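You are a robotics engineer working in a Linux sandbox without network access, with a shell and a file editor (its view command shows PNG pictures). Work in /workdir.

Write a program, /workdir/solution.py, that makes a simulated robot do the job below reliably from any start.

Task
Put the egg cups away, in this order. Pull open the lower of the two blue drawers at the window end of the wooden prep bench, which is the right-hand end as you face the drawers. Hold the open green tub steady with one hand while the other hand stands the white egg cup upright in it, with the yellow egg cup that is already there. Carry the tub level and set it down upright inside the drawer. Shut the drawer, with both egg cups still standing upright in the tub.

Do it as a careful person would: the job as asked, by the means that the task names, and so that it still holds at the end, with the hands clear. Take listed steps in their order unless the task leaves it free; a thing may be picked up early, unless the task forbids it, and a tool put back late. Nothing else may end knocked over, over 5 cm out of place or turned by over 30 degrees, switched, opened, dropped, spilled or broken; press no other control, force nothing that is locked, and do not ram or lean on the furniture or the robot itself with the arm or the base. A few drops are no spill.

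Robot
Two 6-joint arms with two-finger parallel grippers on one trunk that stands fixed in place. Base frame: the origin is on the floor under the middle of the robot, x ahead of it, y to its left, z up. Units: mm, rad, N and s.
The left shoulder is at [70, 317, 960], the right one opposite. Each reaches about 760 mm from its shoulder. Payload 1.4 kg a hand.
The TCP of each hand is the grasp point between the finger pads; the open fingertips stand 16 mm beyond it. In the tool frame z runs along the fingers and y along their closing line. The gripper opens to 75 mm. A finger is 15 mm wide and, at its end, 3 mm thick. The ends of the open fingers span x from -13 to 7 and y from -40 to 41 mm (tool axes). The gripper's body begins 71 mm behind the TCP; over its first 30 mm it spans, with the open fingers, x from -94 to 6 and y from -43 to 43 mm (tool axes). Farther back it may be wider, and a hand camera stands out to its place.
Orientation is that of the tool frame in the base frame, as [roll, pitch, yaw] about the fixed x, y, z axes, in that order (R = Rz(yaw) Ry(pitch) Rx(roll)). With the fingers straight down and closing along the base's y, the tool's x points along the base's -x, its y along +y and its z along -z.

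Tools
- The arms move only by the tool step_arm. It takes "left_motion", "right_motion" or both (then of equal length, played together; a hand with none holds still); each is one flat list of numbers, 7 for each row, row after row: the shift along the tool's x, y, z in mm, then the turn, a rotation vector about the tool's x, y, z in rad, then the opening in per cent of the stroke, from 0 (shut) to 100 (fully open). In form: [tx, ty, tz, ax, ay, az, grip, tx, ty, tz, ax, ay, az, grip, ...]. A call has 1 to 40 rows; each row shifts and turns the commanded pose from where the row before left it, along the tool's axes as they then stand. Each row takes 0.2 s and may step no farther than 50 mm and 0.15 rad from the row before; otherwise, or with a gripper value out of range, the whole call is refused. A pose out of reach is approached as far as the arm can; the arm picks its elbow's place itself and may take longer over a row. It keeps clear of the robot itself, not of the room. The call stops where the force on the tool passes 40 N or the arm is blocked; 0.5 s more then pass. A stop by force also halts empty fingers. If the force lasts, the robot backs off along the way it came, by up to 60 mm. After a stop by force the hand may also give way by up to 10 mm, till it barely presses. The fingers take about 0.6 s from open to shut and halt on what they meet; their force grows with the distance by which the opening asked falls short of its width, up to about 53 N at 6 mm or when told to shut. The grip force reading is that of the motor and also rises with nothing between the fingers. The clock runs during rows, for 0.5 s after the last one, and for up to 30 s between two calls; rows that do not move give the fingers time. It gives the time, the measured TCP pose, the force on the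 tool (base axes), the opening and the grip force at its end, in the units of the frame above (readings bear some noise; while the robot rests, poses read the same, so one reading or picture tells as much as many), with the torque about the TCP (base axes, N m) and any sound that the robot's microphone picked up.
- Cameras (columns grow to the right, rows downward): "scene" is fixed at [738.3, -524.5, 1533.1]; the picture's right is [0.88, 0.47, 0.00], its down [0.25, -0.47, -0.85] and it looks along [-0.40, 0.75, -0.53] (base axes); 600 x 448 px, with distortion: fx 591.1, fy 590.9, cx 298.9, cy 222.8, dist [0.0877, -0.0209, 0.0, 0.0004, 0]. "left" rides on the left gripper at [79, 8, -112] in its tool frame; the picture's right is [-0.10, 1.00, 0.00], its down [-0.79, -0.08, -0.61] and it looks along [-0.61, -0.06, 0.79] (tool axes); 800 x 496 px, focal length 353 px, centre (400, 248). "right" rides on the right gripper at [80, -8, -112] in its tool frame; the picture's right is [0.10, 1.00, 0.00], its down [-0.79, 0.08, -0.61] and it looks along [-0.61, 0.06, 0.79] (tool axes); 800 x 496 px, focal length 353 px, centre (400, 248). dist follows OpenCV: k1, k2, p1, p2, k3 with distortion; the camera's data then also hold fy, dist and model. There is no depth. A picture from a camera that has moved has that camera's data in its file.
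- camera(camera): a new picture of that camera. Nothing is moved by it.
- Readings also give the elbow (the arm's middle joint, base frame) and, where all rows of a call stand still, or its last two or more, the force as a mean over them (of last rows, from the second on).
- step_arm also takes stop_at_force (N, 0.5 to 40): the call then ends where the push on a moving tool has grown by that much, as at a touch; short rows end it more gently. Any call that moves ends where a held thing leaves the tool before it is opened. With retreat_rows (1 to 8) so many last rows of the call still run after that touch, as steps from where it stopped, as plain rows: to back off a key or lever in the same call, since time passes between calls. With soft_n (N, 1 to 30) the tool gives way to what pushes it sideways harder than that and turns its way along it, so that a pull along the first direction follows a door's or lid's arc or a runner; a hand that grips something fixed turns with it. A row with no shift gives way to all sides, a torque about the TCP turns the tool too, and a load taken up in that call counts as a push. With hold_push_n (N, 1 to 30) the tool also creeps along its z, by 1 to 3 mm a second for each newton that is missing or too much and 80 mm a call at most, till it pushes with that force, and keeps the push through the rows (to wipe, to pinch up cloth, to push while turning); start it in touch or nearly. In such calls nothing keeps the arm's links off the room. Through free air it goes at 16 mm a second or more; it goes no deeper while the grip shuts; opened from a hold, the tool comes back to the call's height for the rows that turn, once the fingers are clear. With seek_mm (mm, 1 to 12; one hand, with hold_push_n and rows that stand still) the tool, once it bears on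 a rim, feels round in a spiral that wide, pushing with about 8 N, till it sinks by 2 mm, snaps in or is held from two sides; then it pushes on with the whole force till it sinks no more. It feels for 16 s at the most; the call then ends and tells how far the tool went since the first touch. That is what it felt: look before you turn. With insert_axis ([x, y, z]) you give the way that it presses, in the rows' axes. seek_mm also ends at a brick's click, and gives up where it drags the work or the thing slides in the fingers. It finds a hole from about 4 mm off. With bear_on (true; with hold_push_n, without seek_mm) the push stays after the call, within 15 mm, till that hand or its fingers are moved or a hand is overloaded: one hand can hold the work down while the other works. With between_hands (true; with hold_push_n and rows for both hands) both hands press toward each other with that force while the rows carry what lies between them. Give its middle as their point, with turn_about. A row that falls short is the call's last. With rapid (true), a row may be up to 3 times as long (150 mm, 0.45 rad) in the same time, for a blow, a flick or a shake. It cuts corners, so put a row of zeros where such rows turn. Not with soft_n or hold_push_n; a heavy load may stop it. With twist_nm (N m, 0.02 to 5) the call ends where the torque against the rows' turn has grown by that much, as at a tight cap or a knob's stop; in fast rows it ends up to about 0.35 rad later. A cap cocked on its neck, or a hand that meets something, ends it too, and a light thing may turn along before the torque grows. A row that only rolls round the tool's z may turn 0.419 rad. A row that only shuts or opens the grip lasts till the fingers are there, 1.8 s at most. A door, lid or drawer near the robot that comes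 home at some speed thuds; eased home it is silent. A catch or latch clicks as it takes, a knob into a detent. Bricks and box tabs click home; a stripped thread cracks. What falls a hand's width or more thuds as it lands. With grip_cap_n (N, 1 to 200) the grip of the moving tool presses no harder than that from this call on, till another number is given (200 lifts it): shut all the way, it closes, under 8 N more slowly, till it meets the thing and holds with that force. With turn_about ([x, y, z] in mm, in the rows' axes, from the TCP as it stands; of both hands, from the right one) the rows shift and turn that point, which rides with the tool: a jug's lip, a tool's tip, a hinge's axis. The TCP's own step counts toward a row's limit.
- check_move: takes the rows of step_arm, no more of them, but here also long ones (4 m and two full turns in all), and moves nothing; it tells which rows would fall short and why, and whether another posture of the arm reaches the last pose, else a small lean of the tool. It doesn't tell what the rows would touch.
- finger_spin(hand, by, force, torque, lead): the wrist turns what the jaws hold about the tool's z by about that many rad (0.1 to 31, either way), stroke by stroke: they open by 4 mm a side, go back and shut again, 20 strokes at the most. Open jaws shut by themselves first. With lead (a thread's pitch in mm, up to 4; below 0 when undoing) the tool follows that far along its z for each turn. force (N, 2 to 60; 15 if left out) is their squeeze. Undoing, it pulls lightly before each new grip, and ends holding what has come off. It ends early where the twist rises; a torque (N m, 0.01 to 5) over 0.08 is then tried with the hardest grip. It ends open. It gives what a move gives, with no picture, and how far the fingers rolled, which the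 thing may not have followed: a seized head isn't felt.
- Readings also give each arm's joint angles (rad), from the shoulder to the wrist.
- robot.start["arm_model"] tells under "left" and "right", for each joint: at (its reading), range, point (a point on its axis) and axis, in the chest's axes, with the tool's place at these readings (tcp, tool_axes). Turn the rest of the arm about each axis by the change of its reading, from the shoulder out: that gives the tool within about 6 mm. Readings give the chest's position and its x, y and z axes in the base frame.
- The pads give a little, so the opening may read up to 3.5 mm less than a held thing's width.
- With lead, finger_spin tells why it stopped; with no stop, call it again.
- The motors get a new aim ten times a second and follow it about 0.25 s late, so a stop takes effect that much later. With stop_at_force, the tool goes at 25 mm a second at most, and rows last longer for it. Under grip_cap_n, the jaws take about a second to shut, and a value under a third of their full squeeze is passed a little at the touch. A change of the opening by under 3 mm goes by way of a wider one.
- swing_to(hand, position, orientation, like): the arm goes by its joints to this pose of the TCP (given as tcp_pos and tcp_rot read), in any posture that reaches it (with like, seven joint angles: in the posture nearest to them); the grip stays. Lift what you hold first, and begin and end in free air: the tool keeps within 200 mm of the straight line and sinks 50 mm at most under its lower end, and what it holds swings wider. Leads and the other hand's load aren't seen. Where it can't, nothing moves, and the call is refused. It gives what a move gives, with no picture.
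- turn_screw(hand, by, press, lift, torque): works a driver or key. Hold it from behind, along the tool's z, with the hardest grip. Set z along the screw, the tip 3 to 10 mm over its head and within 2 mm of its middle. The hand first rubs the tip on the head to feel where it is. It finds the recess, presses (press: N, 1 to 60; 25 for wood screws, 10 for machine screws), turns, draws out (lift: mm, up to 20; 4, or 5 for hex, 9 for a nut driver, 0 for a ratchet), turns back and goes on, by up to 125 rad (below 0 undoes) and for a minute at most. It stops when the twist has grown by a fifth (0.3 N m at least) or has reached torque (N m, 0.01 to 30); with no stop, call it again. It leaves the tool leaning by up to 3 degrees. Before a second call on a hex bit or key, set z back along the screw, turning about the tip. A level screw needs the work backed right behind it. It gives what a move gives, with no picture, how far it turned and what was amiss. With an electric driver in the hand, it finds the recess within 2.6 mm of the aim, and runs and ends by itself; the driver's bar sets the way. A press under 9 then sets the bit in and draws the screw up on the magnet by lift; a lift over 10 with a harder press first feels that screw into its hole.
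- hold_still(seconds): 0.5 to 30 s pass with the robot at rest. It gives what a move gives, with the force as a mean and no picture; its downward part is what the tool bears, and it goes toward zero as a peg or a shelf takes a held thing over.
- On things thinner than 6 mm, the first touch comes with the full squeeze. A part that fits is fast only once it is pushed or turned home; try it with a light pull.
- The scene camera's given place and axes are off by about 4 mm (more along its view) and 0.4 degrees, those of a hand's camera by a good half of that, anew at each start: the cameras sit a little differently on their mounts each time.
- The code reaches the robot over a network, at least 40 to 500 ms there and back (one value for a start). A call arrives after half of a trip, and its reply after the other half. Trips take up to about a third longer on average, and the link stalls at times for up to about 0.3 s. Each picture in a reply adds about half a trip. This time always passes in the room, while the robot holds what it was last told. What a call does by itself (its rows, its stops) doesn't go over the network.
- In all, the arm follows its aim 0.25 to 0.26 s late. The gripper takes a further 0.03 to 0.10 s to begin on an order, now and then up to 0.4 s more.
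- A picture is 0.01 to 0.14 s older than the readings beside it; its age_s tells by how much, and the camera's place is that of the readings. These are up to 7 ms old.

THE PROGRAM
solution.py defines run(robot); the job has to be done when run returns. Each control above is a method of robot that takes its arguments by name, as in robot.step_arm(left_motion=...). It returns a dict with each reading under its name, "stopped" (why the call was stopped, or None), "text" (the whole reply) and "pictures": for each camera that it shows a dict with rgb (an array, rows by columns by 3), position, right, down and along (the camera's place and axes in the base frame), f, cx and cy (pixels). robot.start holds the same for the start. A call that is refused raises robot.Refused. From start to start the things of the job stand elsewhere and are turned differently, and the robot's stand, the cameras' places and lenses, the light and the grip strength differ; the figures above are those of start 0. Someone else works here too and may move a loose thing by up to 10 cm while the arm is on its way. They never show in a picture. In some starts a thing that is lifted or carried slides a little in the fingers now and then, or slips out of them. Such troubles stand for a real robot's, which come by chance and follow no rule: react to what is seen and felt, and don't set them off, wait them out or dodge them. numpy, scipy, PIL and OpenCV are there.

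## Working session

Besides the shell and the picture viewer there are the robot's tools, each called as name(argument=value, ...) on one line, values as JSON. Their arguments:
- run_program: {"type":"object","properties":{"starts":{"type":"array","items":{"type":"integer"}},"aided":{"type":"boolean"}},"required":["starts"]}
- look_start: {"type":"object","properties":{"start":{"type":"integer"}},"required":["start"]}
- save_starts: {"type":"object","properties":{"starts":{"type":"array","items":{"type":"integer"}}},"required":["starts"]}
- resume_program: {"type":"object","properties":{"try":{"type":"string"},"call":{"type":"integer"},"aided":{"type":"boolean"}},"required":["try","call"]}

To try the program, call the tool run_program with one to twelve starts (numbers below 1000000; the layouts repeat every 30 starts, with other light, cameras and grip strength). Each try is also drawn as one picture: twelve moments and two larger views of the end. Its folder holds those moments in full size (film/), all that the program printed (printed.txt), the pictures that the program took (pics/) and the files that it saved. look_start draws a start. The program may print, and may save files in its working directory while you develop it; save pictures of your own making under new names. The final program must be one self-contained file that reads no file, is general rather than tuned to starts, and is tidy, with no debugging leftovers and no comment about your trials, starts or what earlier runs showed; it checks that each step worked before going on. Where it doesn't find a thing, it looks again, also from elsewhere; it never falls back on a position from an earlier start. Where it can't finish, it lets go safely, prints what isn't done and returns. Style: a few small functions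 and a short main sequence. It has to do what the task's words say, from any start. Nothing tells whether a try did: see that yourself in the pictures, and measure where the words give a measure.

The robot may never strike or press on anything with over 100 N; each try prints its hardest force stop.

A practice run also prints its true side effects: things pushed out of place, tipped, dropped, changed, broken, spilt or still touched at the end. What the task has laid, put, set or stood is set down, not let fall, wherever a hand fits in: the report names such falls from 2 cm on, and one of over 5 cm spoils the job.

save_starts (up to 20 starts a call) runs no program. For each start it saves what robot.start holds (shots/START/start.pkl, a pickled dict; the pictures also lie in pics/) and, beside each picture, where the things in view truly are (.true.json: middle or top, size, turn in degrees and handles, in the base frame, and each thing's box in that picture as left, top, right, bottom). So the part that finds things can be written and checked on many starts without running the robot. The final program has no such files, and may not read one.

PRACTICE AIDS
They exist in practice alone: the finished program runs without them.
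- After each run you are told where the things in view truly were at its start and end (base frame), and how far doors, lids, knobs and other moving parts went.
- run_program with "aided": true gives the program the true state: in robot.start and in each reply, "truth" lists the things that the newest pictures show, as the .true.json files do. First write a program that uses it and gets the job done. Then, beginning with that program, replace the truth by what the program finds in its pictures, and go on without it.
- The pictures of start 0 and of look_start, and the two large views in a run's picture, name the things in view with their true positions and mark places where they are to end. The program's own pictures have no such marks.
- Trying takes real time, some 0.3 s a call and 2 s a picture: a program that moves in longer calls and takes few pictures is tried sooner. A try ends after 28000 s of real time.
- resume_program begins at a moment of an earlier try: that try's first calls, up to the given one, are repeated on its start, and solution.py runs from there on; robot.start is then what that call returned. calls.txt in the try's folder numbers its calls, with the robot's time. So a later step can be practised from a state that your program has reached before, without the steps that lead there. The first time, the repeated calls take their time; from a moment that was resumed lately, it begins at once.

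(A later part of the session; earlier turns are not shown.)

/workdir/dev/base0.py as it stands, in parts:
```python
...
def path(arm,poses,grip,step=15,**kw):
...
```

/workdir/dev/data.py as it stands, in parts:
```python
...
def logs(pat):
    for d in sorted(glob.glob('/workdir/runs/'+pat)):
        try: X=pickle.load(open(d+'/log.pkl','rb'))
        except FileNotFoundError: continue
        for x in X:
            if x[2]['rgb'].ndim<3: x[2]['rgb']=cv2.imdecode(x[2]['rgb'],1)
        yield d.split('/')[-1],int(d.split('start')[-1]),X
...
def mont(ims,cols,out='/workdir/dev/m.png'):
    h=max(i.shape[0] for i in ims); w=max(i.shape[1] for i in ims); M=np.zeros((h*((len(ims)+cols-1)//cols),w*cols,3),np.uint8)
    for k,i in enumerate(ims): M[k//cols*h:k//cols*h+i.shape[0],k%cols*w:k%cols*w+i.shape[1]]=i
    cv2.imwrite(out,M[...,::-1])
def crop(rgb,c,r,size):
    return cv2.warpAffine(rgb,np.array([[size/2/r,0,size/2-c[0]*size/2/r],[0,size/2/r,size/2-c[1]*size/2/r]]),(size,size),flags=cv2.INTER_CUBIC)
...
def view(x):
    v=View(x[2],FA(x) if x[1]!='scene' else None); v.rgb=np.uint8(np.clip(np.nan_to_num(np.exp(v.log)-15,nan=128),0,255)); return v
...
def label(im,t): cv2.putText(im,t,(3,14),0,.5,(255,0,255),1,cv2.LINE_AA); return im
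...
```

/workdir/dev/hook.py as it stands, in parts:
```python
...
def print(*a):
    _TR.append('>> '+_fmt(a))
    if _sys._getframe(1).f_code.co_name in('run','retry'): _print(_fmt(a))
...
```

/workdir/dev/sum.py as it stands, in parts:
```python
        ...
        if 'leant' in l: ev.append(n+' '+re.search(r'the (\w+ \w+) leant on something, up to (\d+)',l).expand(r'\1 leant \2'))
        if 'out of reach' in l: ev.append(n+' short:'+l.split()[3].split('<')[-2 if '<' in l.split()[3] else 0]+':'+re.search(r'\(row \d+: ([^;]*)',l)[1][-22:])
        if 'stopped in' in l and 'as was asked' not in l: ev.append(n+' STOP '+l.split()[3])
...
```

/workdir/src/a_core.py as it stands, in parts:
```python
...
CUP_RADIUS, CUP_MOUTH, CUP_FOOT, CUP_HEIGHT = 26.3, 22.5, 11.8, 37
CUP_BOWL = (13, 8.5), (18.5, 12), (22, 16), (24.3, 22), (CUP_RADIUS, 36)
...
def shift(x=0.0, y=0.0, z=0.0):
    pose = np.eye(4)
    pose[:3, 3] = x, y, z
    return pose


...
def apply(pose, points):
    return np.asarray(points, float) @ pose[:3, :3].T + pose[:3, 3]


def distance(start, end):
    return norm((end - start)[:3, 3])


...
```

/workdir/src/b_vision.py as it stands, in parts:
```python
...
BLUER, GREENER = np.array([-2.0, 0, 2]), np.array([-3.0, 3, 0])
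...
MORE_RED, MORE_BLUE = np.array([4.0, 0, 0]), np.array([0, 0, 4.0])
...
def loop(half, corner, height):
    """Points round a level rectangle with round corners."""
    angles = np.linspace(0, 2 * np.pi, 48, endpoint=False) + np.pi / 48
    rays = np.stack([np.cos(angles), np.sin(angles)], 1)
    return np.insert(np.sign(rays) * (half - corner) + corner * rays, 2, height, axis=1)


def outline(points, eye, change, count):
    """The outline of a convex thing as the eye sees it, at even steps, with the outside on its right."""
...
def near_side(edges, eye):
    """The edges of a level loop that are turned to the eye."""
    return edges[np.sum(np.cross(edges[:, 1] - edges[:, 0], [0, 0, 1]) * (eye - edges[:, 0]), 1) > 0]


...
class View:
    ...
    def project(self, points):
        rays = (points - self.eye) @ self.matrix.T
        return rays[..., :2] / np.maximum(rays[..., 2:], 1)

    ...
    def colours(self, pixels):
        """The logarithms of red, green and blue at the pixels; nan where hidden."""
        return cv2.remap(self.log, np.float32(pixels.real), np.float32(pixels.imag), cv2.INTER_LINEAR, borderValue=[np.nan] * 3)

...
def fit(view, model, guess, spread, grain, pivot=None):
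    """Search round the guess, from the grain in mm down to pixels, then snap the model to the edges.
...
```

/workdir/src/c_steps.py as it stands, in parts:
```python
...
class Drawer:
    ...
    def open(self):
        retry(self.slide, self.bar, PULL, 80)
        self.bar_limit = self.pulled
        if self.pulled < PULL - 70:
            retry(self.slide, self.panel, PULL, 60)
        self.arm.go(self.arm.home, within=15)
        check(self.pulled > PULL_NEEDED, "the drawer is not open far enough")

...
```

```bash
cd /workdir && sed -i "s/if 'out of reach' in l: ev/if 'out of reach' in l and '(row' in l: ev/" dev/sum.py && python dev/sum.py '016*' | tail -5; cat dev/data.py; grep -n "pic\|cup_model" runs/016_start38/trace.txt | sed -n 8,30p | cut -c1-200
```

```text
016_start49 b92 b90 b89 b84 P297 p99 F+4 P363 t99 t++ t93 p48 t76 S1 t82 S-0 t88 s60 c89 c85 c73 p31 <<Trying again: the left hand has missed its grip>> t68 S3 t90 s45 c91 c83 c77 p30 <<Trying again: the left hand has missed its grip>> t67 S4 t90 s44 c88 c81 c75 <<Trying again: the white egg cup is out of reach>> t66 S5 t90 s41 c86 c82 c79 <<Trying again: the white egg cup is out of reach>> t69 S5 t91 s42 c86 c81 c82 <<Stopped: the white egg cup is out of reach. Not done: standing the egg cup in the tub, stowing the tub, shutting the drawer.>> D+4 | tilt 1 1 | #79 short:free:the arm is stretched; #100 short:go:the arm is stretched
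016_start52 b87 b84 b87 b75 P247 p99 F-1 P302 t++ t95 t96 p50 t93 S-0 t92 S-0 t89 s54 c74 c51 <<Trying again: the white egg cup is not where it was>> t84 S0 t87 s63 c76 c57 <<Trying again: the white egg cup is not where it was>> t86 S0 t86 s64 c77 c52 <<Trying again: the white egg cup is not where it was>> t82 S1 t86 s63 c77 c57 <<Trying again: the white egg cup is not where it was>> t86 S1 t88 s61 c74 c49 <<Stopped: the white egg cup is not where it was. Not done: standing the egg cup in the tub, stowing the tub, shutting the drawer.>> D+3 | tilt 2 2 | 
016_start53 b90 b89 b87 b76 P266 p88 F+2 P346 t74 t99 t++ p50 t96 S-1 t82 S5 t90 s36 c76 c76 c85 p50 t84 D+2 t93 cy94 cy82 [16 -8 4] [-5 40 4] t88 S5 D+11 t98 cy99 cy99 [16 -9 3] [-6 39 4] p89 F-0 P256 p96 F-0 P5 b89 b93 H0.26 | tilt 3 4 | #97 click
016_start57 b88 b84 b89 b80 P236 p++ F+4 P301 t97 t93 t93 p50 t94 S-2 t92 S-2 t91 s62 c81 c81 c80 p50 t81 D-0 t90 cy93 cy90 [ 16 -24 4] [ 1 43 4] t90 S-3 D-2 t99 cy++ cy++ [ 14 -25 4] [ 0 41 4] p++ F+3 P239 p59 F-6 P-6 b91 b93 H0.38 | tilt 1 1 | #104 click
016_start65 b84 b98 b86 b90 P303 p89 F+2 P367 t++ t97 t91 p50 t89 S6 t81 S-1 t90 t88 p50 t69 S-4 t90 s59 c85 c74 c62 p50 t84 D+2 t90 cy86 cy93 [ 15 -24 4] [-6 23 3] t93 S-1 D+14 t98 cy97 cy96 [ 13 -25 4] [-4 24 3] p91 F+1 P295 p55 F+1 P18 b85 b++ H0.04 | tilt 5 5 | #121 click
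import pickle,glob,json,cv2,numpy as np
def logs(pat):
    for d in sorted(glob.glob('/workdir/runs/'+pat)):
        try: X=pickle.load(open(d+'/log.pkl','rb'))
        except FileNotFoundError: continue
        for x in X:
            if x[2]['rgb'].ndim<3: x[2]['rgb']=cv2.imdecode(x[2]['rgb'],1)
        yield d.split('/')[-1],int(d.split('start')[-1]),X
def truth(n):
    n=n%30; n=43 if n==13 else n
    T=[t for f in sorted(glob.glob(f'/workdir/shots/{n}/pics/*.true.json')) for t in json.load(open(f))['things']]
    d=[t for t in T if t['name'].startswith('fourth')][0]; h=np.degrees(np.arctan2(-d['axis'][1],-d['axis'][0]))
    tub=[t for t in T if t['name']=='laundry pod tub'][0]['centre']
    cups=[t['centre'] for t in T if t['name']=='egg cup']
    w=[c for c in cups if c[2]<900]; y=[c for c in cups if c[2]>900]
    return dict(bench=(d['handles'][0][:2]+[0],h),tub=(tub[:2]+[880],h),cup=(w[0][:2]+[880],0) if w else None,yellow=(y[0][:2]+[884],0) if y else None)
def shots():
    for d in sorted(glob.glob('/workdir/shots/*'),key=lambda s:int(s.split('/')[-1])):
        s=pickle.load(open(d+'/start.pkl','rb')); yield int(d.split('/')[-1]),s.get('pictures',s)
def mont(ims,cols,out='/workdir/dev/m.png'):
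    h=max(i.shape[0] for i in ims); w=max(i.shape[1] for i in ims); M=np.zeros((h*((len(ims)+cols-1)//cols),w*cols,3),np.uint8)
    for k,i in enumerate(ims): M[k//cols*h:k//cols*h+i.shape[0],k%cols*w:k%cols*w+i.shape[1]]=i
    cv2.imwrite(out,M[...,::-1])
def crop(rgb,c,r,size):
    return cv2.warpAffine(rgb,np.array([[size/2/r,0,size/2-c[0]*size/2/r],[0,size/2/r,size/2-c[1]*size/2/r]]),(size,size),flags=cv2.INTER_CUBIC)
import sys
G={}
exec(open('/workdir/src/a_core.py').read()+open('/workdir/src/b_vision.py').read(),G); globals().update({k:v for k,v in G.items() if k[0]!='_'})
class FA:
    def __init__(s,x):
        s.hand=x[1]; Arm.take(s,x[3]['last']); s.pose=x[3]['corr']@s.reading
def view(x):
    v=View(x[2],FA(x) if x[1]!='scene' else None); v.rgb=np.uint8(np.clip(np.nan_to_num(np.exp(v.log)-15,nan=128),0,255)); return v
def draw(v,model,pose,col=(255,0,0),im=None):
    im=v.rgb.copy() if im is None else im
    for p in v.project(apply(pose,model(apply(inv(pose),v.eye))[:,0])): cv2.circle(im,np.int32(np.clip(p,-9,900)*8),10,col,-1,cv2.LINE_AA,3)
    return im
def label(im,t): cv2.putText(im,t,(3,14),0,.5,(255,0,255),1,cv2.LINE_AA); return im
np.set_printoptions(precision=1,suppress=True,linewidth=200)
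def steps():
    exec(open('/workdir/src/c_steps.py').read(),G); globals().update({k:v for k,v in G.items() if k[0]!='_'})
    class R: start={h+k:v for h in('left','right') for k,v in(('_tcp_pos',[0,0,0]),('_tcp_rot',[0,0,0]),('_gripper_width',75))}
    return Arm(R,'left'),Arm(R,'right')
def pitch_of(p): return np.degrees(np.arcsin(-p[2,2]))
36:  #27 [pic 7 right] egg[687, 271, 898] t0 y-125.0 lau[669, -31, 928] t1 y90.0 egg[684, -56, 923] t1 y90.0
41:  #30 [pic 8 right] egg[687, 271, 898] t0 y-125.0 lau[461, -1, 845] t2 y127.0 egg[488, -12, 839] t2 y127.0
45:  #32 [pic 9 left] egg[687, 271, 898] t0 y-125.0 lau[460, -1, 844] t2 y127.0 egg[487, -12, 838] t2 y127.0
48:  #34 [pic 10 left] egg[687, 271, 898] t0 y-125.0 lau[460, -1, 844] t2 y127.0 egg[487, -12, 838] t2 y127.0
50:   fit cup_model q 0.49 seen [666.1 287.8 885.2] head -0.0 lean 0.6 d [1.1 0.  5.2]
52:  #36 [pic 11 left] egg[687, 271, 898] t0 y-125.0 lau[460, 0, 844] t2 y127.0 egg[487, -12, 838] t2 y127.0
54:   fit cup_model q 0.21 seen [835.6  78.7 883.8] head 0.0 lean 0.5 d [-1.4 -8.6  3.8]
56:  #38 [pic 12 left] egg[687, 271, 898] t0 y-125.0 lau[459, 0, 844] t2 y127.0 egg[487, -12, 837] t2 y127.0
58:   fit cup_model q 0.56 seen [672.6 293.7 882.5] head 0.0 lean 0.4 d [ 4.8 -0.1  2.5]
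60:  #40 [pic 13 left] egg[687, 271, 898] t0 y-125.0 lau[459, 0, 843] t2 y127.0 egg[486, -12, 837] t2 y127.0
62:   fit cup_model q 0.27 seen [842.2  85.9 880.9] head -0.0 lean 0.3 d [ -3.6 -13.5   0.9]
64:   fit cup_model q 0.24 seen [672.8 284.4 878.2] head -0.0 lean 0.3 d [-4.3  8.3 -1.8]
66:  #42 [pic 14 left] egg[687, 271, 898] t0 y-125.0 lau[459, 0, 843] t2 y127.0 egg[486, -12, 837] t2 y127.0
68:   fit cup_model q 0.17 seen [835.8  85.  875.6] head -0.0 lean 0.4 d [-4.2  0.7 -4.4]
71:  #44 [pic 15 right] egg[687, 271, 898] t0 y-125.0 lau[459, 0, 843] t2 y127.0 egg[486, -11, 837] t2 y127.0
75:  #46 [pic 16 left] egg[687, 271, 898] t0 y-125.0 lau[459, 0, 843] t2 y127.0 egg[486, -11, 836] t2 y127.0
78:  #48 [pic 17 left] egg[687, 271, 898] t0 y-125.0 lau[458, 0, 842] t2 y127.0 egg[486, -11, 836] t2 y127.0
80:   fit cup_model q 0.38 seen [675.1 288.3 880.9] head -0.0 lean 0.2 d [4.2 0.3 0.9]
82:   fit cup_model q 0.28 seen [847.2  95.4 882.5] head -0.0 lean 0.3 d [ 1.5 -7.   2.5]
84:   fit cup_model q 0.45 seen [841.3 206.8 882.8] head -0.0 lean 0.6 d [ 3.3 17.5  2.8]
86:  #50 [pic 18 left] egg[687, 271, 898] t0 y-125.0 lau[458, 0, 842] t2 y127.0 egg[485, -11, 836] t2 y127.0
88:  #52 [pic 19 left] egg[687, 271, 898] t0 y-125.0 lau[458, 0, 842] t2 y127.0 egg[485, -11, 836] t2 y127.0
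90:   fit cup_model q 0.48 seen [675.7 292.1 883.7] head 0.0 lean 0.5 d [ 4.8 -1.9  3.7]
```

```bash
cd /workdir && cat > dev/z30.py <<'E'
import sys; sys.path[:0]=['/workdir/dev']
from data import *
ims=[]
for pat,ids in (('016_start38',(10,12,17,19)),('016_start52',range(10,20)),('016_start65',range(14,20))):
  for d,n,X in logs(pat):
    k=0
    for i in ids:
        x=X[i]
        for f in x[3].get('fits',[])[:1]:
            if f[0]!='cup_model' or k>=4: continue
            k+=1
            v=view(x); c=v.project(apply(f[4][0],[0,0,20])); r=v.focus*55/norm(f[4][0][:3,3]-v.eye)
            a=crop(v.rgb,c,r,240); b=a.copy()
            for p in v.project(f[5]): cv2.circle(b,np.int32(((p-c)*120/r+120)*8),10,(255,0,0),-1,cv2.LINE_AA,3)
            ims+=[label(a,'%d:%d %.2f'%(n,i,f[4][2])),b]
mont(ims,6)
E
python dev/z30.py
```

```text
(no output)
```

View /workdir/dev/m.png

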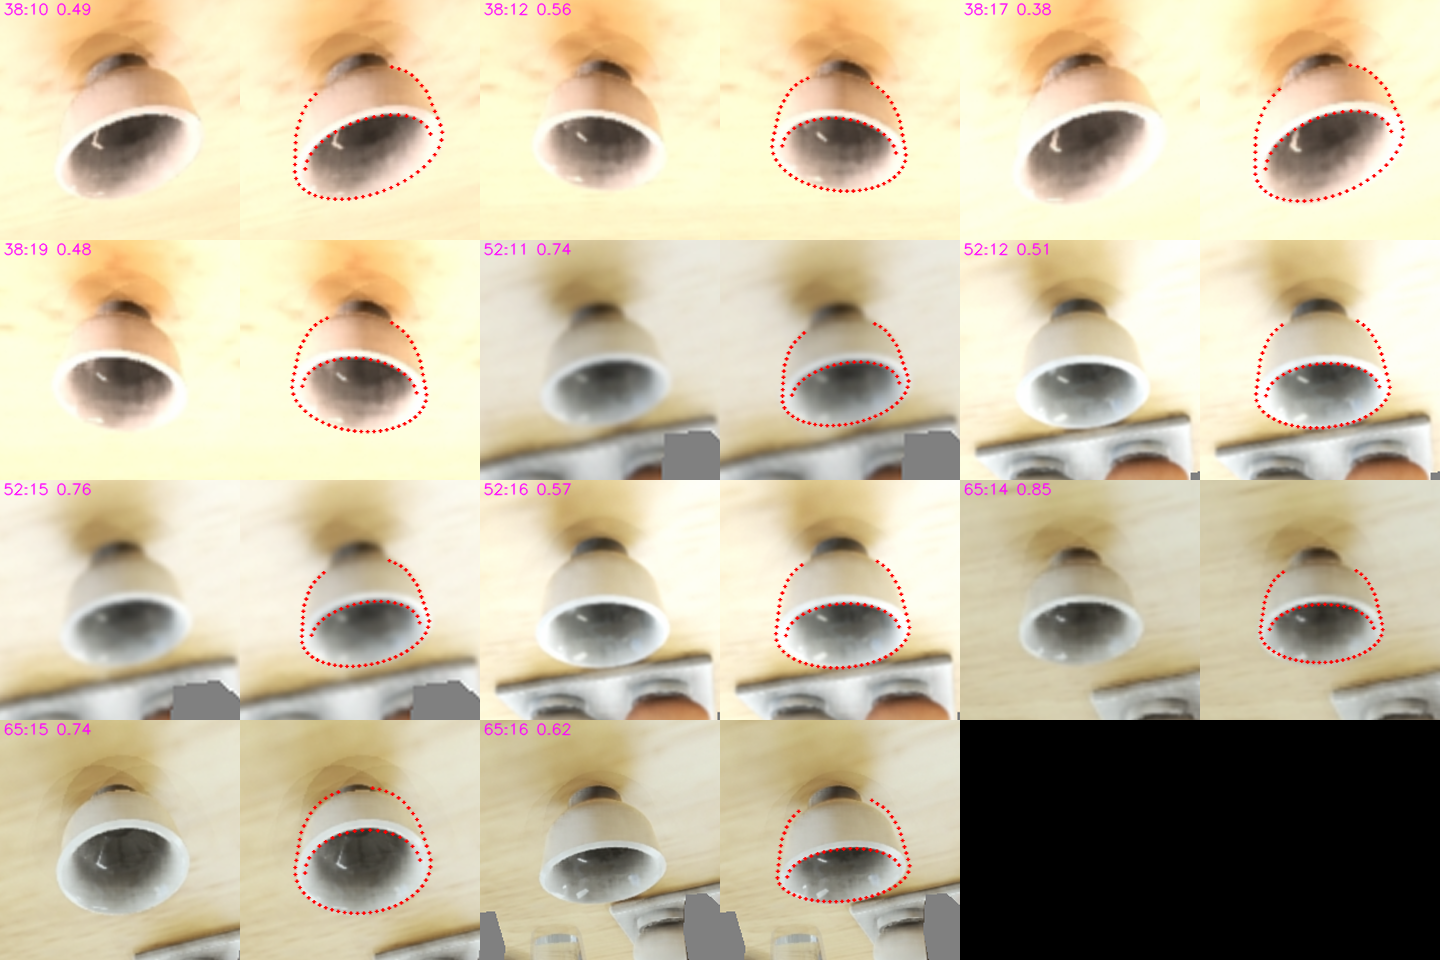

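```bash
cd /workdir && cat > dev/z31.py <<'E'
import sys; sys.path[:0]=['/workdir/dev']
from data import *
import pickle
C=[]
for pat in ('009*','010*','011*','012*','013*','014*','015*','016*'):
  for d,n,X in logs(pat):
    k=0
    for i,x in enumerate(X):
        for f in x[3].get('fits',[]):
            if f[0]!='cup_model' or not x[3]['truth']: continue
            w=[t for t in x[3]['truth'] if t['name']=='egg cup' and 890<t['centre'][2]<900]
            if not w: continue
            good=norm(f[4][0][:2,3]-w[0]['centre'][:2])<45
            k+=good
            if good and k>(5 if n!=38 else 12): continue
            C.append((d,i,x,f,good))
print(len(C),sum(c[4] for c in C))
for c in C: c[2][2]['rgb']=np.uint8(c[2][2]['rgb'])
pickle.dump(C,open('/tmp/cups.pkl','wb'))
E
python dev/z31.py; ls -la /tmp/cups.pkl
```

```text
157 112
-rw-r--r-- 1 agent agent 147372641 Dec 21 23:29 /tmp/cups.pkl
```

```bash
cd /workdir && cat > dev/z32.py <<'E'
import sys; sys.path[:0]=['/workdir/dev']
from data import *
import pickle
from multiprocessing import Pool
C=pickle.load(open('/tmp/cups.pkl','rb'))
def mk(ground,lip=None,footall=False):
    def m(eye):
        bowl = outline(np.vstack([loop(radius, radius, z) for radius, z in CUP_BOWL]), eye, ground, 60)
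        foot = outline(np.vstack([loop(CUP_FOOT, CUP_FOOT, z) for z in (0, 9)]), eye, ground, 24)
        mouth = outline(loop(CUP_MOUTH, CUP_MOUTH, CUP_HEIGHT - 0.5), eye, 0.6 * MORE_BLUE, 40)
        steep = eye[2] > 0.7 * norm(eye[:2])
        parts=[bowl[bowl[:, 0, 2] > 12], foot[foot[:, 0, 2] < (-1 if steep else 4)], near_side(mouth, eye)]
        if lip is not None: parts.append(near_side(outline(loop(CUP_RADIUS,CUP_RADIUS,CUP_HEIGHT-1.5),eye,lip,40),eye))
        return np.vstack(parts)
    return m
A=lambda *a:np.array(a,float)
M={'old':mk(A(7,0,-4)),'g':mk(A(0,7,-4)),'rg':mk(A(4,4,-4)),'rg3':mk(A(3,4,-3)),'rglip':mk(A(3,4,-4),-MORE_BLUE),'glip':mk(A(1,7,-4),-MORE_BLUE)}
def one(c):
    d,i,x,f,good=c; v=view(x); o=[]
    for m in M.values():
        r=fit(v,m,f[1],f[2],f[3]); mv=np.nan
        if good:
            a=np.random.default_rng(i).uniform(0,6.28); mv=fit(v,m,shift(60*np.cos(a),60*np.sin(a))@f[1],f[2],f[3])
            mv=mv[2] if distance(mv[0],r[0])>12 else np.nan
        o.append((r[2],distance(r[1],f[4][1]),mv))
    return o
if __name__=='__main__':
    R=np.array(Pool(2).map(one,C)); g=np.array([c[4] for c in C])
    np.set_printoptions(precision=2)
    for k,n in enumerate(M):
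        print(n,'true',np.sort(R[g,k,0])[:12],np.median(R[g,k,0]).round(2),'\n   false',np.sort(R[~g,k,0])[-5:],'moved',np.sort(np.nan_to_num(R[g,k,2]))[-5:],'\n   dist',np.sort(R[g,k,1])[-6:],np.median(R[g,k,1]).round(2))
E
export OMP_NUM_THREADS=1 OPENBLAS_NUM_THREADS=1; time python dev/z32.py
```

```text
old true [0.24 0.29 0.32 0.33 0.34 0.34 0.38 0.38 0.39 0.48 0.49 0.51] 0.81 
   false [0.51 0.53 0.53 0.59 0.67] moved [0.74 0.75 0.77 0.81 0.9 ] 
   dist [  1.16   1.28   1.52   3.41   4.68 163.14] 0.0
g true [0.28 0.28 0.28 0.32 0.33 0.35 0.39 0.39 0.39 0.42 0.45 0.46] 0.68 
   false [0.47 0.49 0.52 0.55 0.55] moved [0.71 0.72 0.77 0.77 0.85] 
   dist [  6.06   7.03   7.3    8.23   9.68 128.32] 0.75
rg true [0.29 0.32 0.33 0.38 0.39 0.41 0.43 0.43 0.44 0.45 0.45 0.5 ] 0.77 
   false [0.51 0.51 0.54 0.59 0.7 ] moved [0.86 0.86 0.87 0.87 0.91] 
   dist [  8.33  14.4   24.26  25.25  27.63 157.13] 0.72
rg3 true [0.29 0.32 0.33 0.33 0.34 0.34 0.36 0.37 0.38 0.38 0.39 0.42] 0.72 
   false [0.51 0.51 0.51 0.53 0.55] moved [0.81 0.84 0.85 0.86 0.91] 
   dist [ 19.74  19.87  25.57  26.78  28.59 129.77] 1.29
rglip true [0.21 0.37 0.38 0.39 0.39 0.44 0.49 0.51 0.53 0.54 0.54 0.61] 0.77 
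   false [0.51 0.54 0.54 0.54 0.67] moved [0.77 0.82 0.84 0.85 0.87] 
   dist [  3.15   4.11   4.22   4.69  11.33 131.1 ] 0.79
glip true [0.38 0.38 0.46 0.47 0.49 0.49 0.49 0.51 0.55 0.56 0.57 0.57] 0.78 
   false [0.51 0.53 0.54 0.56 0.72] moved [0.85 0.87 0.87 0.88 0.92] 
   dist [ 9.99 12.8  17.28 17.48 18.05 18.58] 1.19
real	5m4.457s
user	9m41.006s
sys	0m8.744s
```

```bash
cd /workdir && cat > dev/z33.py <<'E'
import sys; sys.path[:0]=['/workdir/dev']
from data import *
import pickle
C=pickle.load(open('/tmp/cups.pkl','rb'))
def hollow(view,places):
    ring = Rotation.from_rotvec(np.outer(range(0, 360, 30), [0, 0, 1]), degrees=True).apply([1, 0, 0])
    inside, rim, around = (view.colours(view.project(places[:, None] + radius * ring) @ [1, 1j]) for radius in (11, 27, 40))
    grey = np.ptp(inside, axis=2).max(1) < 0.33
    wood = np.mean((around @ BLUER < -0.3) | (around[..., 0] > 5.5), 1)
    depth = np.sort(np.nan_to_num(np.minimum(rim, around)[..., 0] - inside[..., 0].mean(1, keepdims=True)), 1)[:, 1:4].mean(1)
    return grey * wood * np.minimum(depth, 0.8)
rows=[]
for d,i,x,f,good in C:
    v=view(x); P=apply(f[4][0],np.mgrid[-9:10:3,-9:10:3,:1].reshape(3,-1).T+[0,0,CUP_HEIGHT])
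    rows.append((good,f[4][2],hollow(v,P).max(),d,i,f[2][0],x[0]))
for r in sorted([r for r in rows if r[0]],key=lambda r:r[1]+r[2])[:22]: print('T %.2f %.2f'%r[1:3],*r[3:])
for r in sorted([r for r in rows if not r[0]],key=lambda r:-r[1]-r[2])[:10]: print('F %.2f %.2f'%r[1:3],*r[3:])
ims=[]
sel=sorted([k for k,r in enumerate(rows) if r[0]],key=lambda k:rows[k][1]+rows[k][2])[:12]+sorted([k for k,r in enumerate(rows) if not r[0]],key=lambda k:-rows[k][1]-rows[k][2])[:6]
for k in sel:
    d,i,x,f,good=C[k]; v=view(x); c=v.project(apply(f[4][0],[0,0,20])); r=v.focus*55/norm(f[4][0][:3,3]-v.eye)
    b=crop(v.rgb,c,r,220)
    for p in v.project(f[5]): cv2.circle(b,np.int32(((p-c)*110/r+110)*8),10,(255,0,0),-1,cv2.LINE_AA,3)
    ims+=[label(b,'%s:%d %.2f %.2f'%(d[:3]+d[9:],i,f[4][2],rows[k][2]))]
mont(ims,6)
E
python dev/z33.py
```

```text
T 0.24 0.15 016_start38 13 12 13:find_cup<fetch_cup
T 0.77 -0.06 014_start19 10 6 10:fetch_cup<stand_cup
T 0.73 -0.00 016_start49 13 6 13:fetch_cup<stand_cup
T 0.66 0.22 014_start21 11 6 11:find_cup<fetch_cup
T 0.71 0.22 014_start20 10 6 10:fetch_cup<stand_cup
T 0.51 0.44 016_start52 12 14 12:fetch_cup<stand_cup
T 0.70 0.27 013_start9 16 12 16:fetch_cup<retry
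T 0.57 0.42 016_start52 16 14 16:fetch_cup<stand_cup
T 0.33 0.67 016_start38 30 12 30:find_cup<fetch_cup
T 0.38 0.65 016_start38 27 14 27:fetch_cup<stand_cup
T 0.32 0.71 016_start38 37 12 37:find_cup<fetch_cup
T 0.34 0.70 016_start38 24 12 24:find_cup<fetch_cup
T 0.69 0.36 011_start0 17 12 17:fetch_cup<retry
T 0.65 0.40 014_start26 13 6 13:fetch_cup<stand_cup
T 0.70 0.35 010_start10 14 12 14:fetch_cup<retry
T 0.62 0.43 016_start65 16 6 16:fetch_cup<stand_cup
T 0.39 0.69 016_start38 39 12 39:find_cup<fetch_cup
T 0.38 0.70 016_start38 17 12 17:find_cup<fetch_cup
T 0.71 0.40 016_start36 13 6 13:fetch_cup<stand_cup
T 0.76 0.36 016_start53 11 12 11:find_cup<fetch_cup
T 0.48 0.64 009_start3 8 90 8:fetch_cup
T 0.80 0.34 016_start57 13 6 13:fetch_cup<stand_cup
F 0.59 0.11 014_start21 25 18 25:find_cup<fetch_cup
F 0.67 -0.00 014_start21 10 18 10:fetch_cup<stand_cup
F 0.50 0.15 014_start21 28 18 28:find_cup<fetch_cup
F 0.53 0.12 014_start21 23 18 23:find_cup<fetch_cup
F 0.51 0.09 014_start21 20 18 20:find_cup<fetch_cup
F 0.53 0.06 014_start21 15 18 15:find_cup<fetch_cup
F 0.33 0.17 016_start38 30 12 30:find_cup<fetch_cup
F 0.29 0.18 016_start38 24 12 24:find_cup<fetch_cup
F 0.30 0.15 016_start38 37 12 37:find_cup<fetch_cup
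F 0.45 0.00 016_start38 17 12 17:find_cup<fetch_cup
```

View /workdir/dev/m.png

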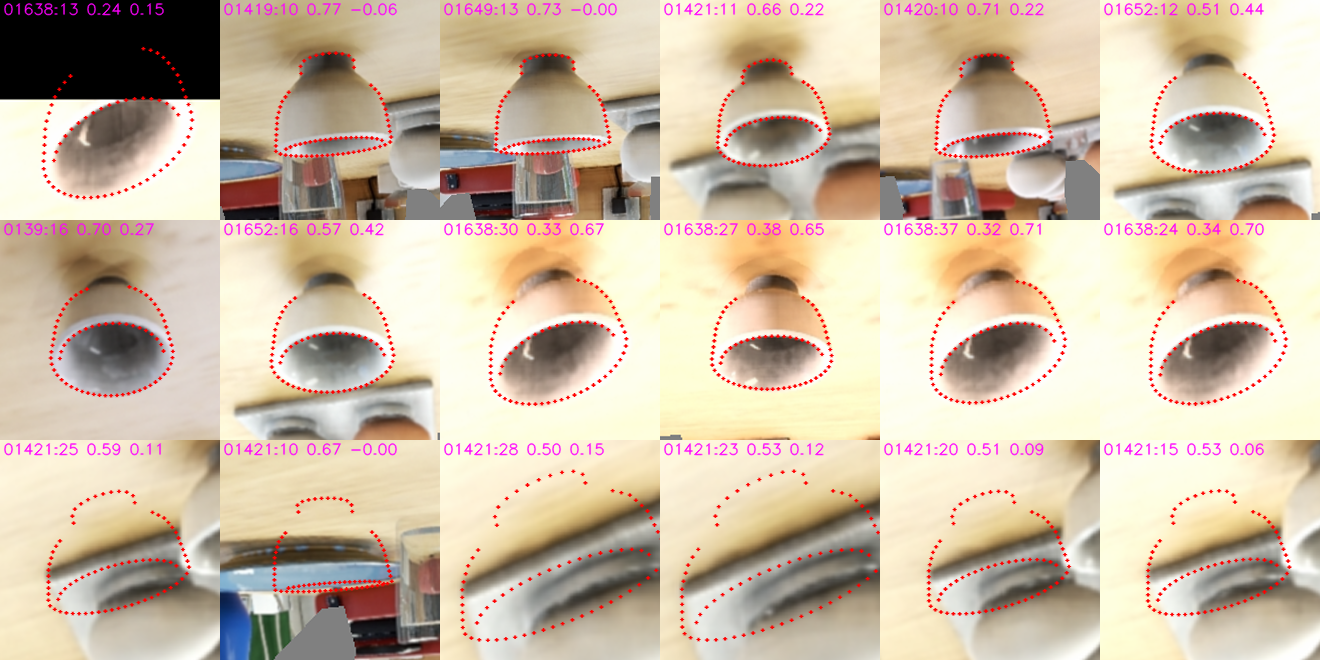

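```bash
cd /workdir && cat dev/tr.sh; grep -n "spot" runs/016_start49/trace.txt | head -2; sed -n '/#3[6-9] /,/#6[2] /p' runs/016_start49/trace.txt | cut -c1-220 | head -60; echo; sed -n '/>> spot/,/Trying/p' runs/014_start19/trace.txt | cut -c1-220 | head -24
```

```text
#!/bin/sh
# usage: tr.sh run from to : compact trace
sed -n "${2:-1},${3:-999}p" /workdir/runs/$1/trace.txt | sed -e 's/  */ /g' -e 's/\[ /[/g' -e 's/ \]/]/g' -e 's/_model//' -e 's/<retry//' -e 's/hand out of reach, approached as far as the arm can/SHORT/' -e 's/\.0 / /g' -e 's/lag \[[^]]*\] //' | cut -c1-${4:-170}
62:>> spot [750.9 133.1 917. ] 0.60
86:>> spot [775.  127.3 917. ] 0.45
  #36 91.4 r go<carry<fetch_tub [ 624 -120  923] lag [-4.2 -1.5 -4.7] w 2.1 
  #37 92.7 r go<carry<fetch_tub [ 628 -118  932] lag [-3.6 -2.  -4. ] w 2.1 
  #38 [pic 8 right] egg[742, 108, 898] t0 y15.0 lau[619, -35, 931] t1 y90.0 egg[634, -60, 926] t1 y90.0
   fit tub_model q 0.76 seen [633.1 -45.1 904.3] head 0.6 lean 0.5 d [-0.  -0.7 -1. ]
>> slid 1.01
  #39 99.4 r go<carry<fetch_tub [479 -58 845] lag [ 0.3 -4.3 -0.3] w 2.1 
  #40 [pic 9 right] egg[742, 108, 898] t0 y15.0 lau[423, -1, 844] t1 y128.0 egg[450, -11, 839] t1 y128.0
   fit tub_model q 0.82 seen [431.2  -4.6 819.5] head 38.8 lean 0.2 d [-1.9 -3.   0.5]
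>> slid -0.52
  #41 104.4 l go<stand_cup<retry [361  52 954] lag [-2.4  3.2 -1.4] w 75.1 
  #42 [pic 10 left] egg[742, 108, 898] t0 y15.0 lau[423, -1, 844] t1 y128.0 egg[450, -11, 838] t1 y128.0
   fit tub_model q 0.88 seen [421.2 -11.8 815.1] head 37.5 lean 2.6 d [-11.8 -10.2  -3.9]
  #43 109.1 l go<find_cup<fetch_cup [ 500  205 1084] lag [-0.9  0.1  1.2] w 75.1 
  #44 [pic 11 left] egg[742, 108, 898] t0 y15.0 lau[422, -1, 843] t1 y128.0 egg[450, -11, 838] t1 y128.0
>> spot [750.9 133.1 917. ] 0.60
   fit cup_model q 0.89 seen [757.1 127.1 879.8] head -0.0 lean 0.3 d [ 6.2 -5.9 -0.2]
  #45 113.5 l go<fetch_cup<stand_cup [ 628  148 1022] lag [-0.4  3.2  4.8] w 75.1 
  #46 [pic 12 left] egg[742, 108, 898] t0 y15.0 lau[422, -1, 843] t1 y128.0 egg[449, -11, 838] t1 y128.0
   fit cup_model q 0.85 seen [753.7 118.8 886.6] head -0.0 lean 0.6 d [-3.3 -7.1  6.6]
  #47 117.1 l go<fetch_cup<stand_cup [698 127 963] lag [0.1 2.5 8.7] w 75.1 
  #48 [pic 13 left] egg[742, 108, 898] t0 y15.0 lau[422, -1, 843] t1 y128.0 egg[449, -11, 837] t1 y128.0
   fit cup_model q 0.73 seen [747.9 115.6 884.4] head -0.0 lean 0.5 d [-4.3 -2.1  4.4]
>> spare 22.80 31.00
  #49 120.8 l go<fetch_cup<stand_cup [723 116 931] lag [1.  0.8 6.2] w 75.1 
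  #50 122.1 l go<fetch_cup<stand_cup [721 116 931] lag [ 0.4 -0.3  3.7] w 75.1 
  #51 123.5 l go<fetch_cup<stand_cup [722 117 936] lag [ 0.7 -0.6  6. ] w 75.1 
  #52 128.6 l grip<take_up<fetch_cup [722 117 934] lag [ 0.8 -0.3  4.5] w 0.0 
>> Trying again: the left hand has missed its grip
  #53 130.6 l grip<free<retry [722 118 934] lag [ 0.5 -0.2  4.1] w 30.2 
  #54 136.1 l go<free<retry [ 283  318 1048] lag [3.4 0.4 1. ] w 30.2 
  #55 [pic 14 right] egg[761, 101, 898] t0 y-30.0 lau[421, -1, 842] t1 y128.0 egg[448, -11, 836] t1 y128.0
   fit tub_model q 0.68 seen [430.6  -1.9 815.9] head 39.2 lean 0.4 d [-2.5 -0.3 -3.1]
>> slid 3.08
  #56 141.4 l go<stand_cup<retry [351  50 958] lag [-2.4  4.  -0.6] w 75.0 
  #57 [pic 15 left] egg[761, 101, 898] t0 y-30.0 lau[421, -1, 841] t1 y128.0 egg[448, -11, 836] t1 y128.0
   fit tub_model q 0.90 seen [429.6  -2.2 806.7] head 39.7 lean 0.6 d [ -3.5  -0.6 -12.3]
  #58 146.0 l go<find_cup<fetch_cup [ 499  203 1082] lag [-0.3 -0.3  1.6] w 75.0 
  #59 [pic 16 left] egg[761, 101, 898] t0 y-30.0 lau[421, -1, 841] t1 y128.0 egg[448, -11, 836] t1 y128.0
>> spot [775.  127.3 917. ] 0.45
   fit cup_model q 0.91 seen [780.  119.5 880.3] head -0.0 lean 0.3 d [ 5.1 -7.7  0.3]
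  #60 150.0 l go<fetch_cup<stand_cup [ 605  151 1042] lag [-0.3  2.5  4.8] w 75.0 
  #61 [pic 17 left] egg[761, 101, 898] t0 y-30.0 lau[420, -1, 841] t1 y128.0 egg[448, -11, 836] t1 y128.0
   fit cup_model q 0.83 seen [776.9 113.1 885.8] head -0.0 lean 0.6 d [-3.  -5.3  5.8]
  #62 153.8 l go<fetch_cup<stand_cup [714 121 957] lag [-0.7  1.2  4.3] w 75.0 

>> spot [738.6 110.4 880. ] 0.56
  #40 97.9 l go<fetch_cup<stand_cup [ 616  133 1024] lag [-0.7  2.3  4.9] w 75.0 
  #41 [pic 9 left] egg[742, 108, 898] t0 y15.0 lau[440, -7, 927] t2 y129.0 egg[467, -17, 922] t2 y129.0
   fit cup_model q 0.82 seen [743.2 109.  881.6] head -0.0 lean 0.3 d [ 4.6 -1.4  1.6]
   fit cup_model q 0.82 seen [744.3 108.6 881. ] head 0.0 lean 0.3 d [ 5.7 -1.8  1. ]
  #42 101.3 l go<fetch_cup<stand_cup [694 116 963] lag [-0.5 -1.3 11. ] w 75.0 
  #43 [pic 10 left] egg[742, 108, 898] t0 y15.0 lau[440, -7, 928] t2 y129.0 egg[467, -16, 922] t2 y129.0
   fit cup_model q 0.77 seen [743.4 115.1 882.3] head -0.0 lean 0.2 d [0.9 5.6 2.3]
   fit cup_model q 0.77 seen [743.3 115.1 882.3] head -0.0 lean 0.2 d [0.8 5.7 2.3]
>> spare 22.11 31.00
  #44 105.0 l go<fetch_cup<stand_cup [724 116 925] lag [ 0.  -1.3  6.4] w 75.0 
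  #45 106.1 l go<fetch_cup<stand_cup [723 117 927] lag [ 0.3 -1.   3.5] w 75.0 
  #46 107.2 l go<fetch_cup<stand_cup [723 117 926] lag [ 0.2 -0.6  0.1] w 75.0 
  #47 108.3 l go<fetch_cup<stand_cup [723 117 929] lag [-0.2 -0.4 -0.2] w 75.0 
  #48 111.1 l grip<take_up<fetch_cup [723 117 929] lag [-0.  -0.4 -0. ] w 50.3 
  #49 113.6 l go<carry<fetch_cup [683 128 984] lag [ -0.8   0.3 -15.5] w 50.3 
  #50 114.8 l go<carry<fetch_cup [ 684  127 1000] lag [ -0.8   0.4 -14.3] w 50.3 
>> Trying again: the far egg cup is held by the fingertips alone, and is set down nearer
>> spot [671.9 113.2 880. ] 0.70
  #61 142.0 l go<fetch_cup<stand_cup [619 116 997] lag [0.3 0.4 5.2] w 75.2 
  #62 [pic 12 left] egg[675, 109, 898] t0 y20.0 lau[440, -6, 930] t1 y129.0 egg[467, -15, 925] t1 y130.0
   fit cup_model q 0.83 seen [675.2 111.8 878.2] head -0.0 lean 0.2 d [ 3.3 -1.4 -1.8]
   fit cup_model q 0.83 seen [675.6 111.7 878. ] head -0.0 lean 0.2 d [ 3.7 -1.5 -2. ]
  #63 145.0 l go<fetch_cup<stand_cup [647 114 955] lag [-0.2 -2.4  6.5] w 75.2 
```

```bash
cd /workdir && n=$(grep -n ">> spare" runs/016_start65/trace.txt | cut -d: -f1); sh dev/tr.sh 016_start65 $((n-14)) $((n+32)) 200; cat dev/z26.py
```

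```text
>> slid -4.24
 #60 136.1 l go<stand_cup [396 70 934] w 74.8 
 #61 [pic 13 left] egg[447, 564, 898] t0 y121 lau[453, 7, 847] t4 y130 egg[480, -2, 841] t4 y130.0
 fit tub q 0.90 seen [440. -10.6 817.6] head 41.3 lean 3.5 d [-8. -8.8 4.6]
 #62 141.6 l go<find_cup<fetch_cup [262 443 1075] w 74.8 
 #63 [pic 14 left] egg[447, 564, 898] t0 y121 lau[453, 6, 846] t4 y130 egg[480, -2, 840] t4 y130.0
>> spot [447. 554.9 917.] 0.59
 fit cup q 0.85 seen [443.2 558.1 886.3] head 0 lean 0.9 d [-3.8 3.2 6.3]
 #64 145.6 l go<fetch_cup<stand_cup [422 528 995] w 74.8 
 #65 [pic 15 left] egg[447, 564, 898] t0 y121 lau[453, 6, 846] t4 y129 egg[480, -3, 840] t4 y130.0
 fit cup q 0.74 seen [439.5 550.6 880.6] head -0 lean 0.8 d [-1. -5.1 0.6]
 #66 148.3 l go<fetch_cup<stand_cup [436 540 946] w 74.8 
 #67 [pic 16 left] egg[447, 564, 898] t0 y121 lau[453, 6, 846] t4 y129 egg[480, -3, 840] t4 y130.0
 fit cup q 0.62 seen [432.9 551.6 876.5] head 0 lean 0.6 d [-4.2 1.1 -3.5]
>> spare 137.08 50.00
 #68 151.9 l go<fetch_cup<stand_cup [445 554 915] w 74.8 
 #69 153 l go<fetch_cup<stand_cup [447 555 911] w 74.8 
 #70 154.2 l go<fetch_cup<stand_cup [446 553 907] w 74.8 
 #71 157.1 l grip<take_up<fetch_cup [446 553 907] w 52.7 
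 #72 165.1 l go<carry<stand_cup [430 34 916] w 52.2 
 #73 [pic 17 left] egg[431, 25, 907] t3 y45 lau[453, 5, 845] t4 y129 egg[480, -3, 839] t4 y130.0
 fit tub q 0.84 seen [446.3 -0.9 808.5] head 39.9 lean 0.8 d [-1.7 0.9 -4.5]
 #74 168.8 l go<carry<set_down [432 30 855] w 52.2 
 #75 170.8 l set_down<stand_cup [432 30 850] w 52.2 
 #76 172.7 l set_down<stand_cup [433 29 848] w 52.2 
 #77 174.7 l set_down<stand_cup [434 28 845] w 52.2 
 #78 176.8 l set_down<stand_cup [434 28 845] w 52.2 
>> down [9.4 -0.1 2.1]
 #79 178.6 l grip<set_down<stand_cup [434 28 845] w 61.1 
 #80 181.3 l set_down<stand_cup [426 33 890] w 61.1 
 #81 183.6 l go<check_cups<stand_cup [394 41 957] w 61.1 
 #82 [pic 18 left] egg[434, 17, 837] t3 y47 lau[454, 2, 841] t3 y130 egg[481, -7, 835] t3 y130.0
 fit tub q 0.90 seen [449.7 -5.6 812.1] head 40.1 lean 1.9 d [1.6 -3.8 -0.9]
 fit cup_in_tub q 0.86 seen [477.3 -14. 817.1] head 40.2 lean 1.9 d [7.7 7.3 0.4]
 fit cup_in_tub q 0.93 seen [429.7 8.5 815.5] head 40.2 lean 1.9 d [11.4 -18.5 0.5]
>> cups [15.6 -24.4 4.7] 0.86 [-6.2 23.6 3.9] 0.93
 #83 188.6 l go<stand_cup [299 319 1038] w 61.1 
 #84 194.5 r go<carry<stow_tub [469 172 671] w 2.1 
 #85 [pic 19 right] egg[391, 224, 660] t5 y51 lau[412, 212, 665] t5 y134 egg[440, 204, 660] t5 y134.0
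 fit tub q 0.93 seen [396.5 209.6 642.] head 44.6 lean 0.3 d [-4.3 -0.7 1.7]
>> slid -1.72
 #86 197.6 r go<carry<set_down [482 187 660] w 2.1 
 #87 199.5 r set_down<stow_tub [481 187 657] w 2.1 
 #88 201.5 r set_down<stow_tub [480 184 649] w 2.1 
 #89 203.4 r set_down<stow_tub [478 184 645] w 2.1 
 #90 205.4 r set_down<stow_tub [478 183 642] w 2.1 
 #91 207.3 r set_down<stow_tub [480 186 642] w 2.1 
import sys; sys.path[:0]=['/workdir/dev']
from data import *
ims=[]
for d,n,X in logs(sys.argv[1]):
    for i,x in enumerate(X):
        if 'stand_cup' not in x[0].split('<')[0] or not 44<x[3]['last']['left_gripper_width']<56: continue
        a=FA(x); seen=x[3]['fits'][0][4][0]; T=x[3]['truth']
        t=[t for t in T if t['name']=='laundry pod tub'][0]; c=max([t for t in T if t['name']=='egg cup'],key=lambda t:t['centre'][2])
        tub=upright(np.array(t['centre'])-[0,0,27],t['yaw']-90); rel=apply(inv(tub),np.array(c['centre'])+[0,0,14])
        if rel[2]>130: continue
        v=view(x); g=upright(a.pose[:3,3]-[0,0,32],0); r=fit(v,lambda e:cup_model(e,-MORE_RED),g,[6,6,5,1,3,3],4,a.pose[:3,3])
        print(d[:3],n,'tcp in seen tub',(inv(seen)@a.pose)[:3,3],'true',rel,'tilt',t['tilt'],'cupfit %.2f'%r[2],apply(inv(seen)@r[0],[0,0,32]))
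        ims.append(draw(v,cup_model,r[0],(0,0,255),draw(v,tub_model,seen))[:330,200:600])
mont(ims[-8:],4)
```

```bash
cd /workdir && n=$(grep -n "pinch_tub" runs/016_start53/trace.txt | head -1| cut -d: -f1); sh dev/tr.sh 016_start53 $((n-3)) $((n+26)) 160
```

```text
 #28 66.6 r go<open [294 -310 1052] w 55.7 
 #29 [pic 5 scene] egg[607, 181, 898] t0 y85 lau[620, -80, 907] t0 y90 egg[635, -105, 902] t0 y90.0
 fit tub q 0.74 seen [637.9 -76.1 870.4] head 0.3 lean 0.5 d [-18.6 11.6 -9.6]
 #30 71 r go<pinch_tub<fetch_tub [560 -112 1027] w 30 
 #31 [pic 6 right] egg[607, 181, 898] t0 y85 lau[620, -80, 907] t0 y90 egg[635, -105, 902] t0 y90.0
 fit tub q 0.99 seen [621.5 -68.7 882.] head 6.1 lean 3.6 d [-23.2 1.6 2.]
 #32 73.7 r go<pinch_tub<fetch_tub [607 -149 977] w 30 
 #33 74.8 r go<pinch_tub<fetch_tub [613 -152 980] w 30 
 #34 [pic 7 right] egg[607, 181, 898] t0 y85 lau[620, -80, 907] t0 y90 egg[635, -105, 902] t0 y90.0
 fit tub q 1.00 seen [615. -90. 883.4] head 6 lean 2.2 d [-1.7 -11.9 3.4]
 #35 78.2 r go<pinch_tub<fetch_tub [622 -158 922] w 30 
 #36 79.8 r grip<take_up<pinch_tub [622 -158 922] w 2.4 
>> pitch 50 width 2.40
 #37 81.6 r go<carry<fetch_tub [621 -159 938] w 2.4 
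 #38 82.7 r go<carry<fetch_tub [622 -159 946] w 2.4 
 #39 [pic 8 right] egg[607, 181, 898] t0 y85 lau[620, -78, 931] t0 y90 egg[635, -102, 926] t0 y90.0
 fit tub q 0.96 seen [615.8 -74. 904.9] head 6 lean 0.8 d [-0.4 4.9 1.4]
>> slid -1.41
 #40 88.2 r go<carry<fetch_tub [467 -67 865] w 2.4 
 #41 89.3 r go<carry<fetch_tub [461 -63 856] w 2.4 
 #42 [pic 9 right] egg[607, 181, 898] t0 y85 lau[418, -4, 838] t2 y123 egg[435, -1, 833] t2 y124.0
 fit tub q 0.82 seen [409.6 3. 809.1] head 39.8 lean 2 d [-2. 4.4 -5.3]
>> slid 5.28
 #43 93.8 l go<stand_cup [360 59 946] w 75 
 #44 [pic 10 left] egg[607, 181, 898] t0 y85 lau[418, -4, 838] t2 y123 egg[435, -1, 833] t2 y124.0
 fit tub q 0.90 seen [402.7 -16.3 808.2] head 34.5 lean 0.8 d [-8.9 -14.9 -6.2]
 #45 97.8 l go<find_cup<fetch_cup [508 172 1081] w 75 
 #46 [pic 11 left] egg[607, 181, 898] t0 y85 lau[417, -4, 838] t2 y123 egg[435, -1, 833] t2 y124.0
>> spot [589.2 193.1 917.] 0.36
 fit cup q 0.76 seen [592.2 195.7 883.8] head 0 lean 0.6 d [3. 2.6 3.8]
```

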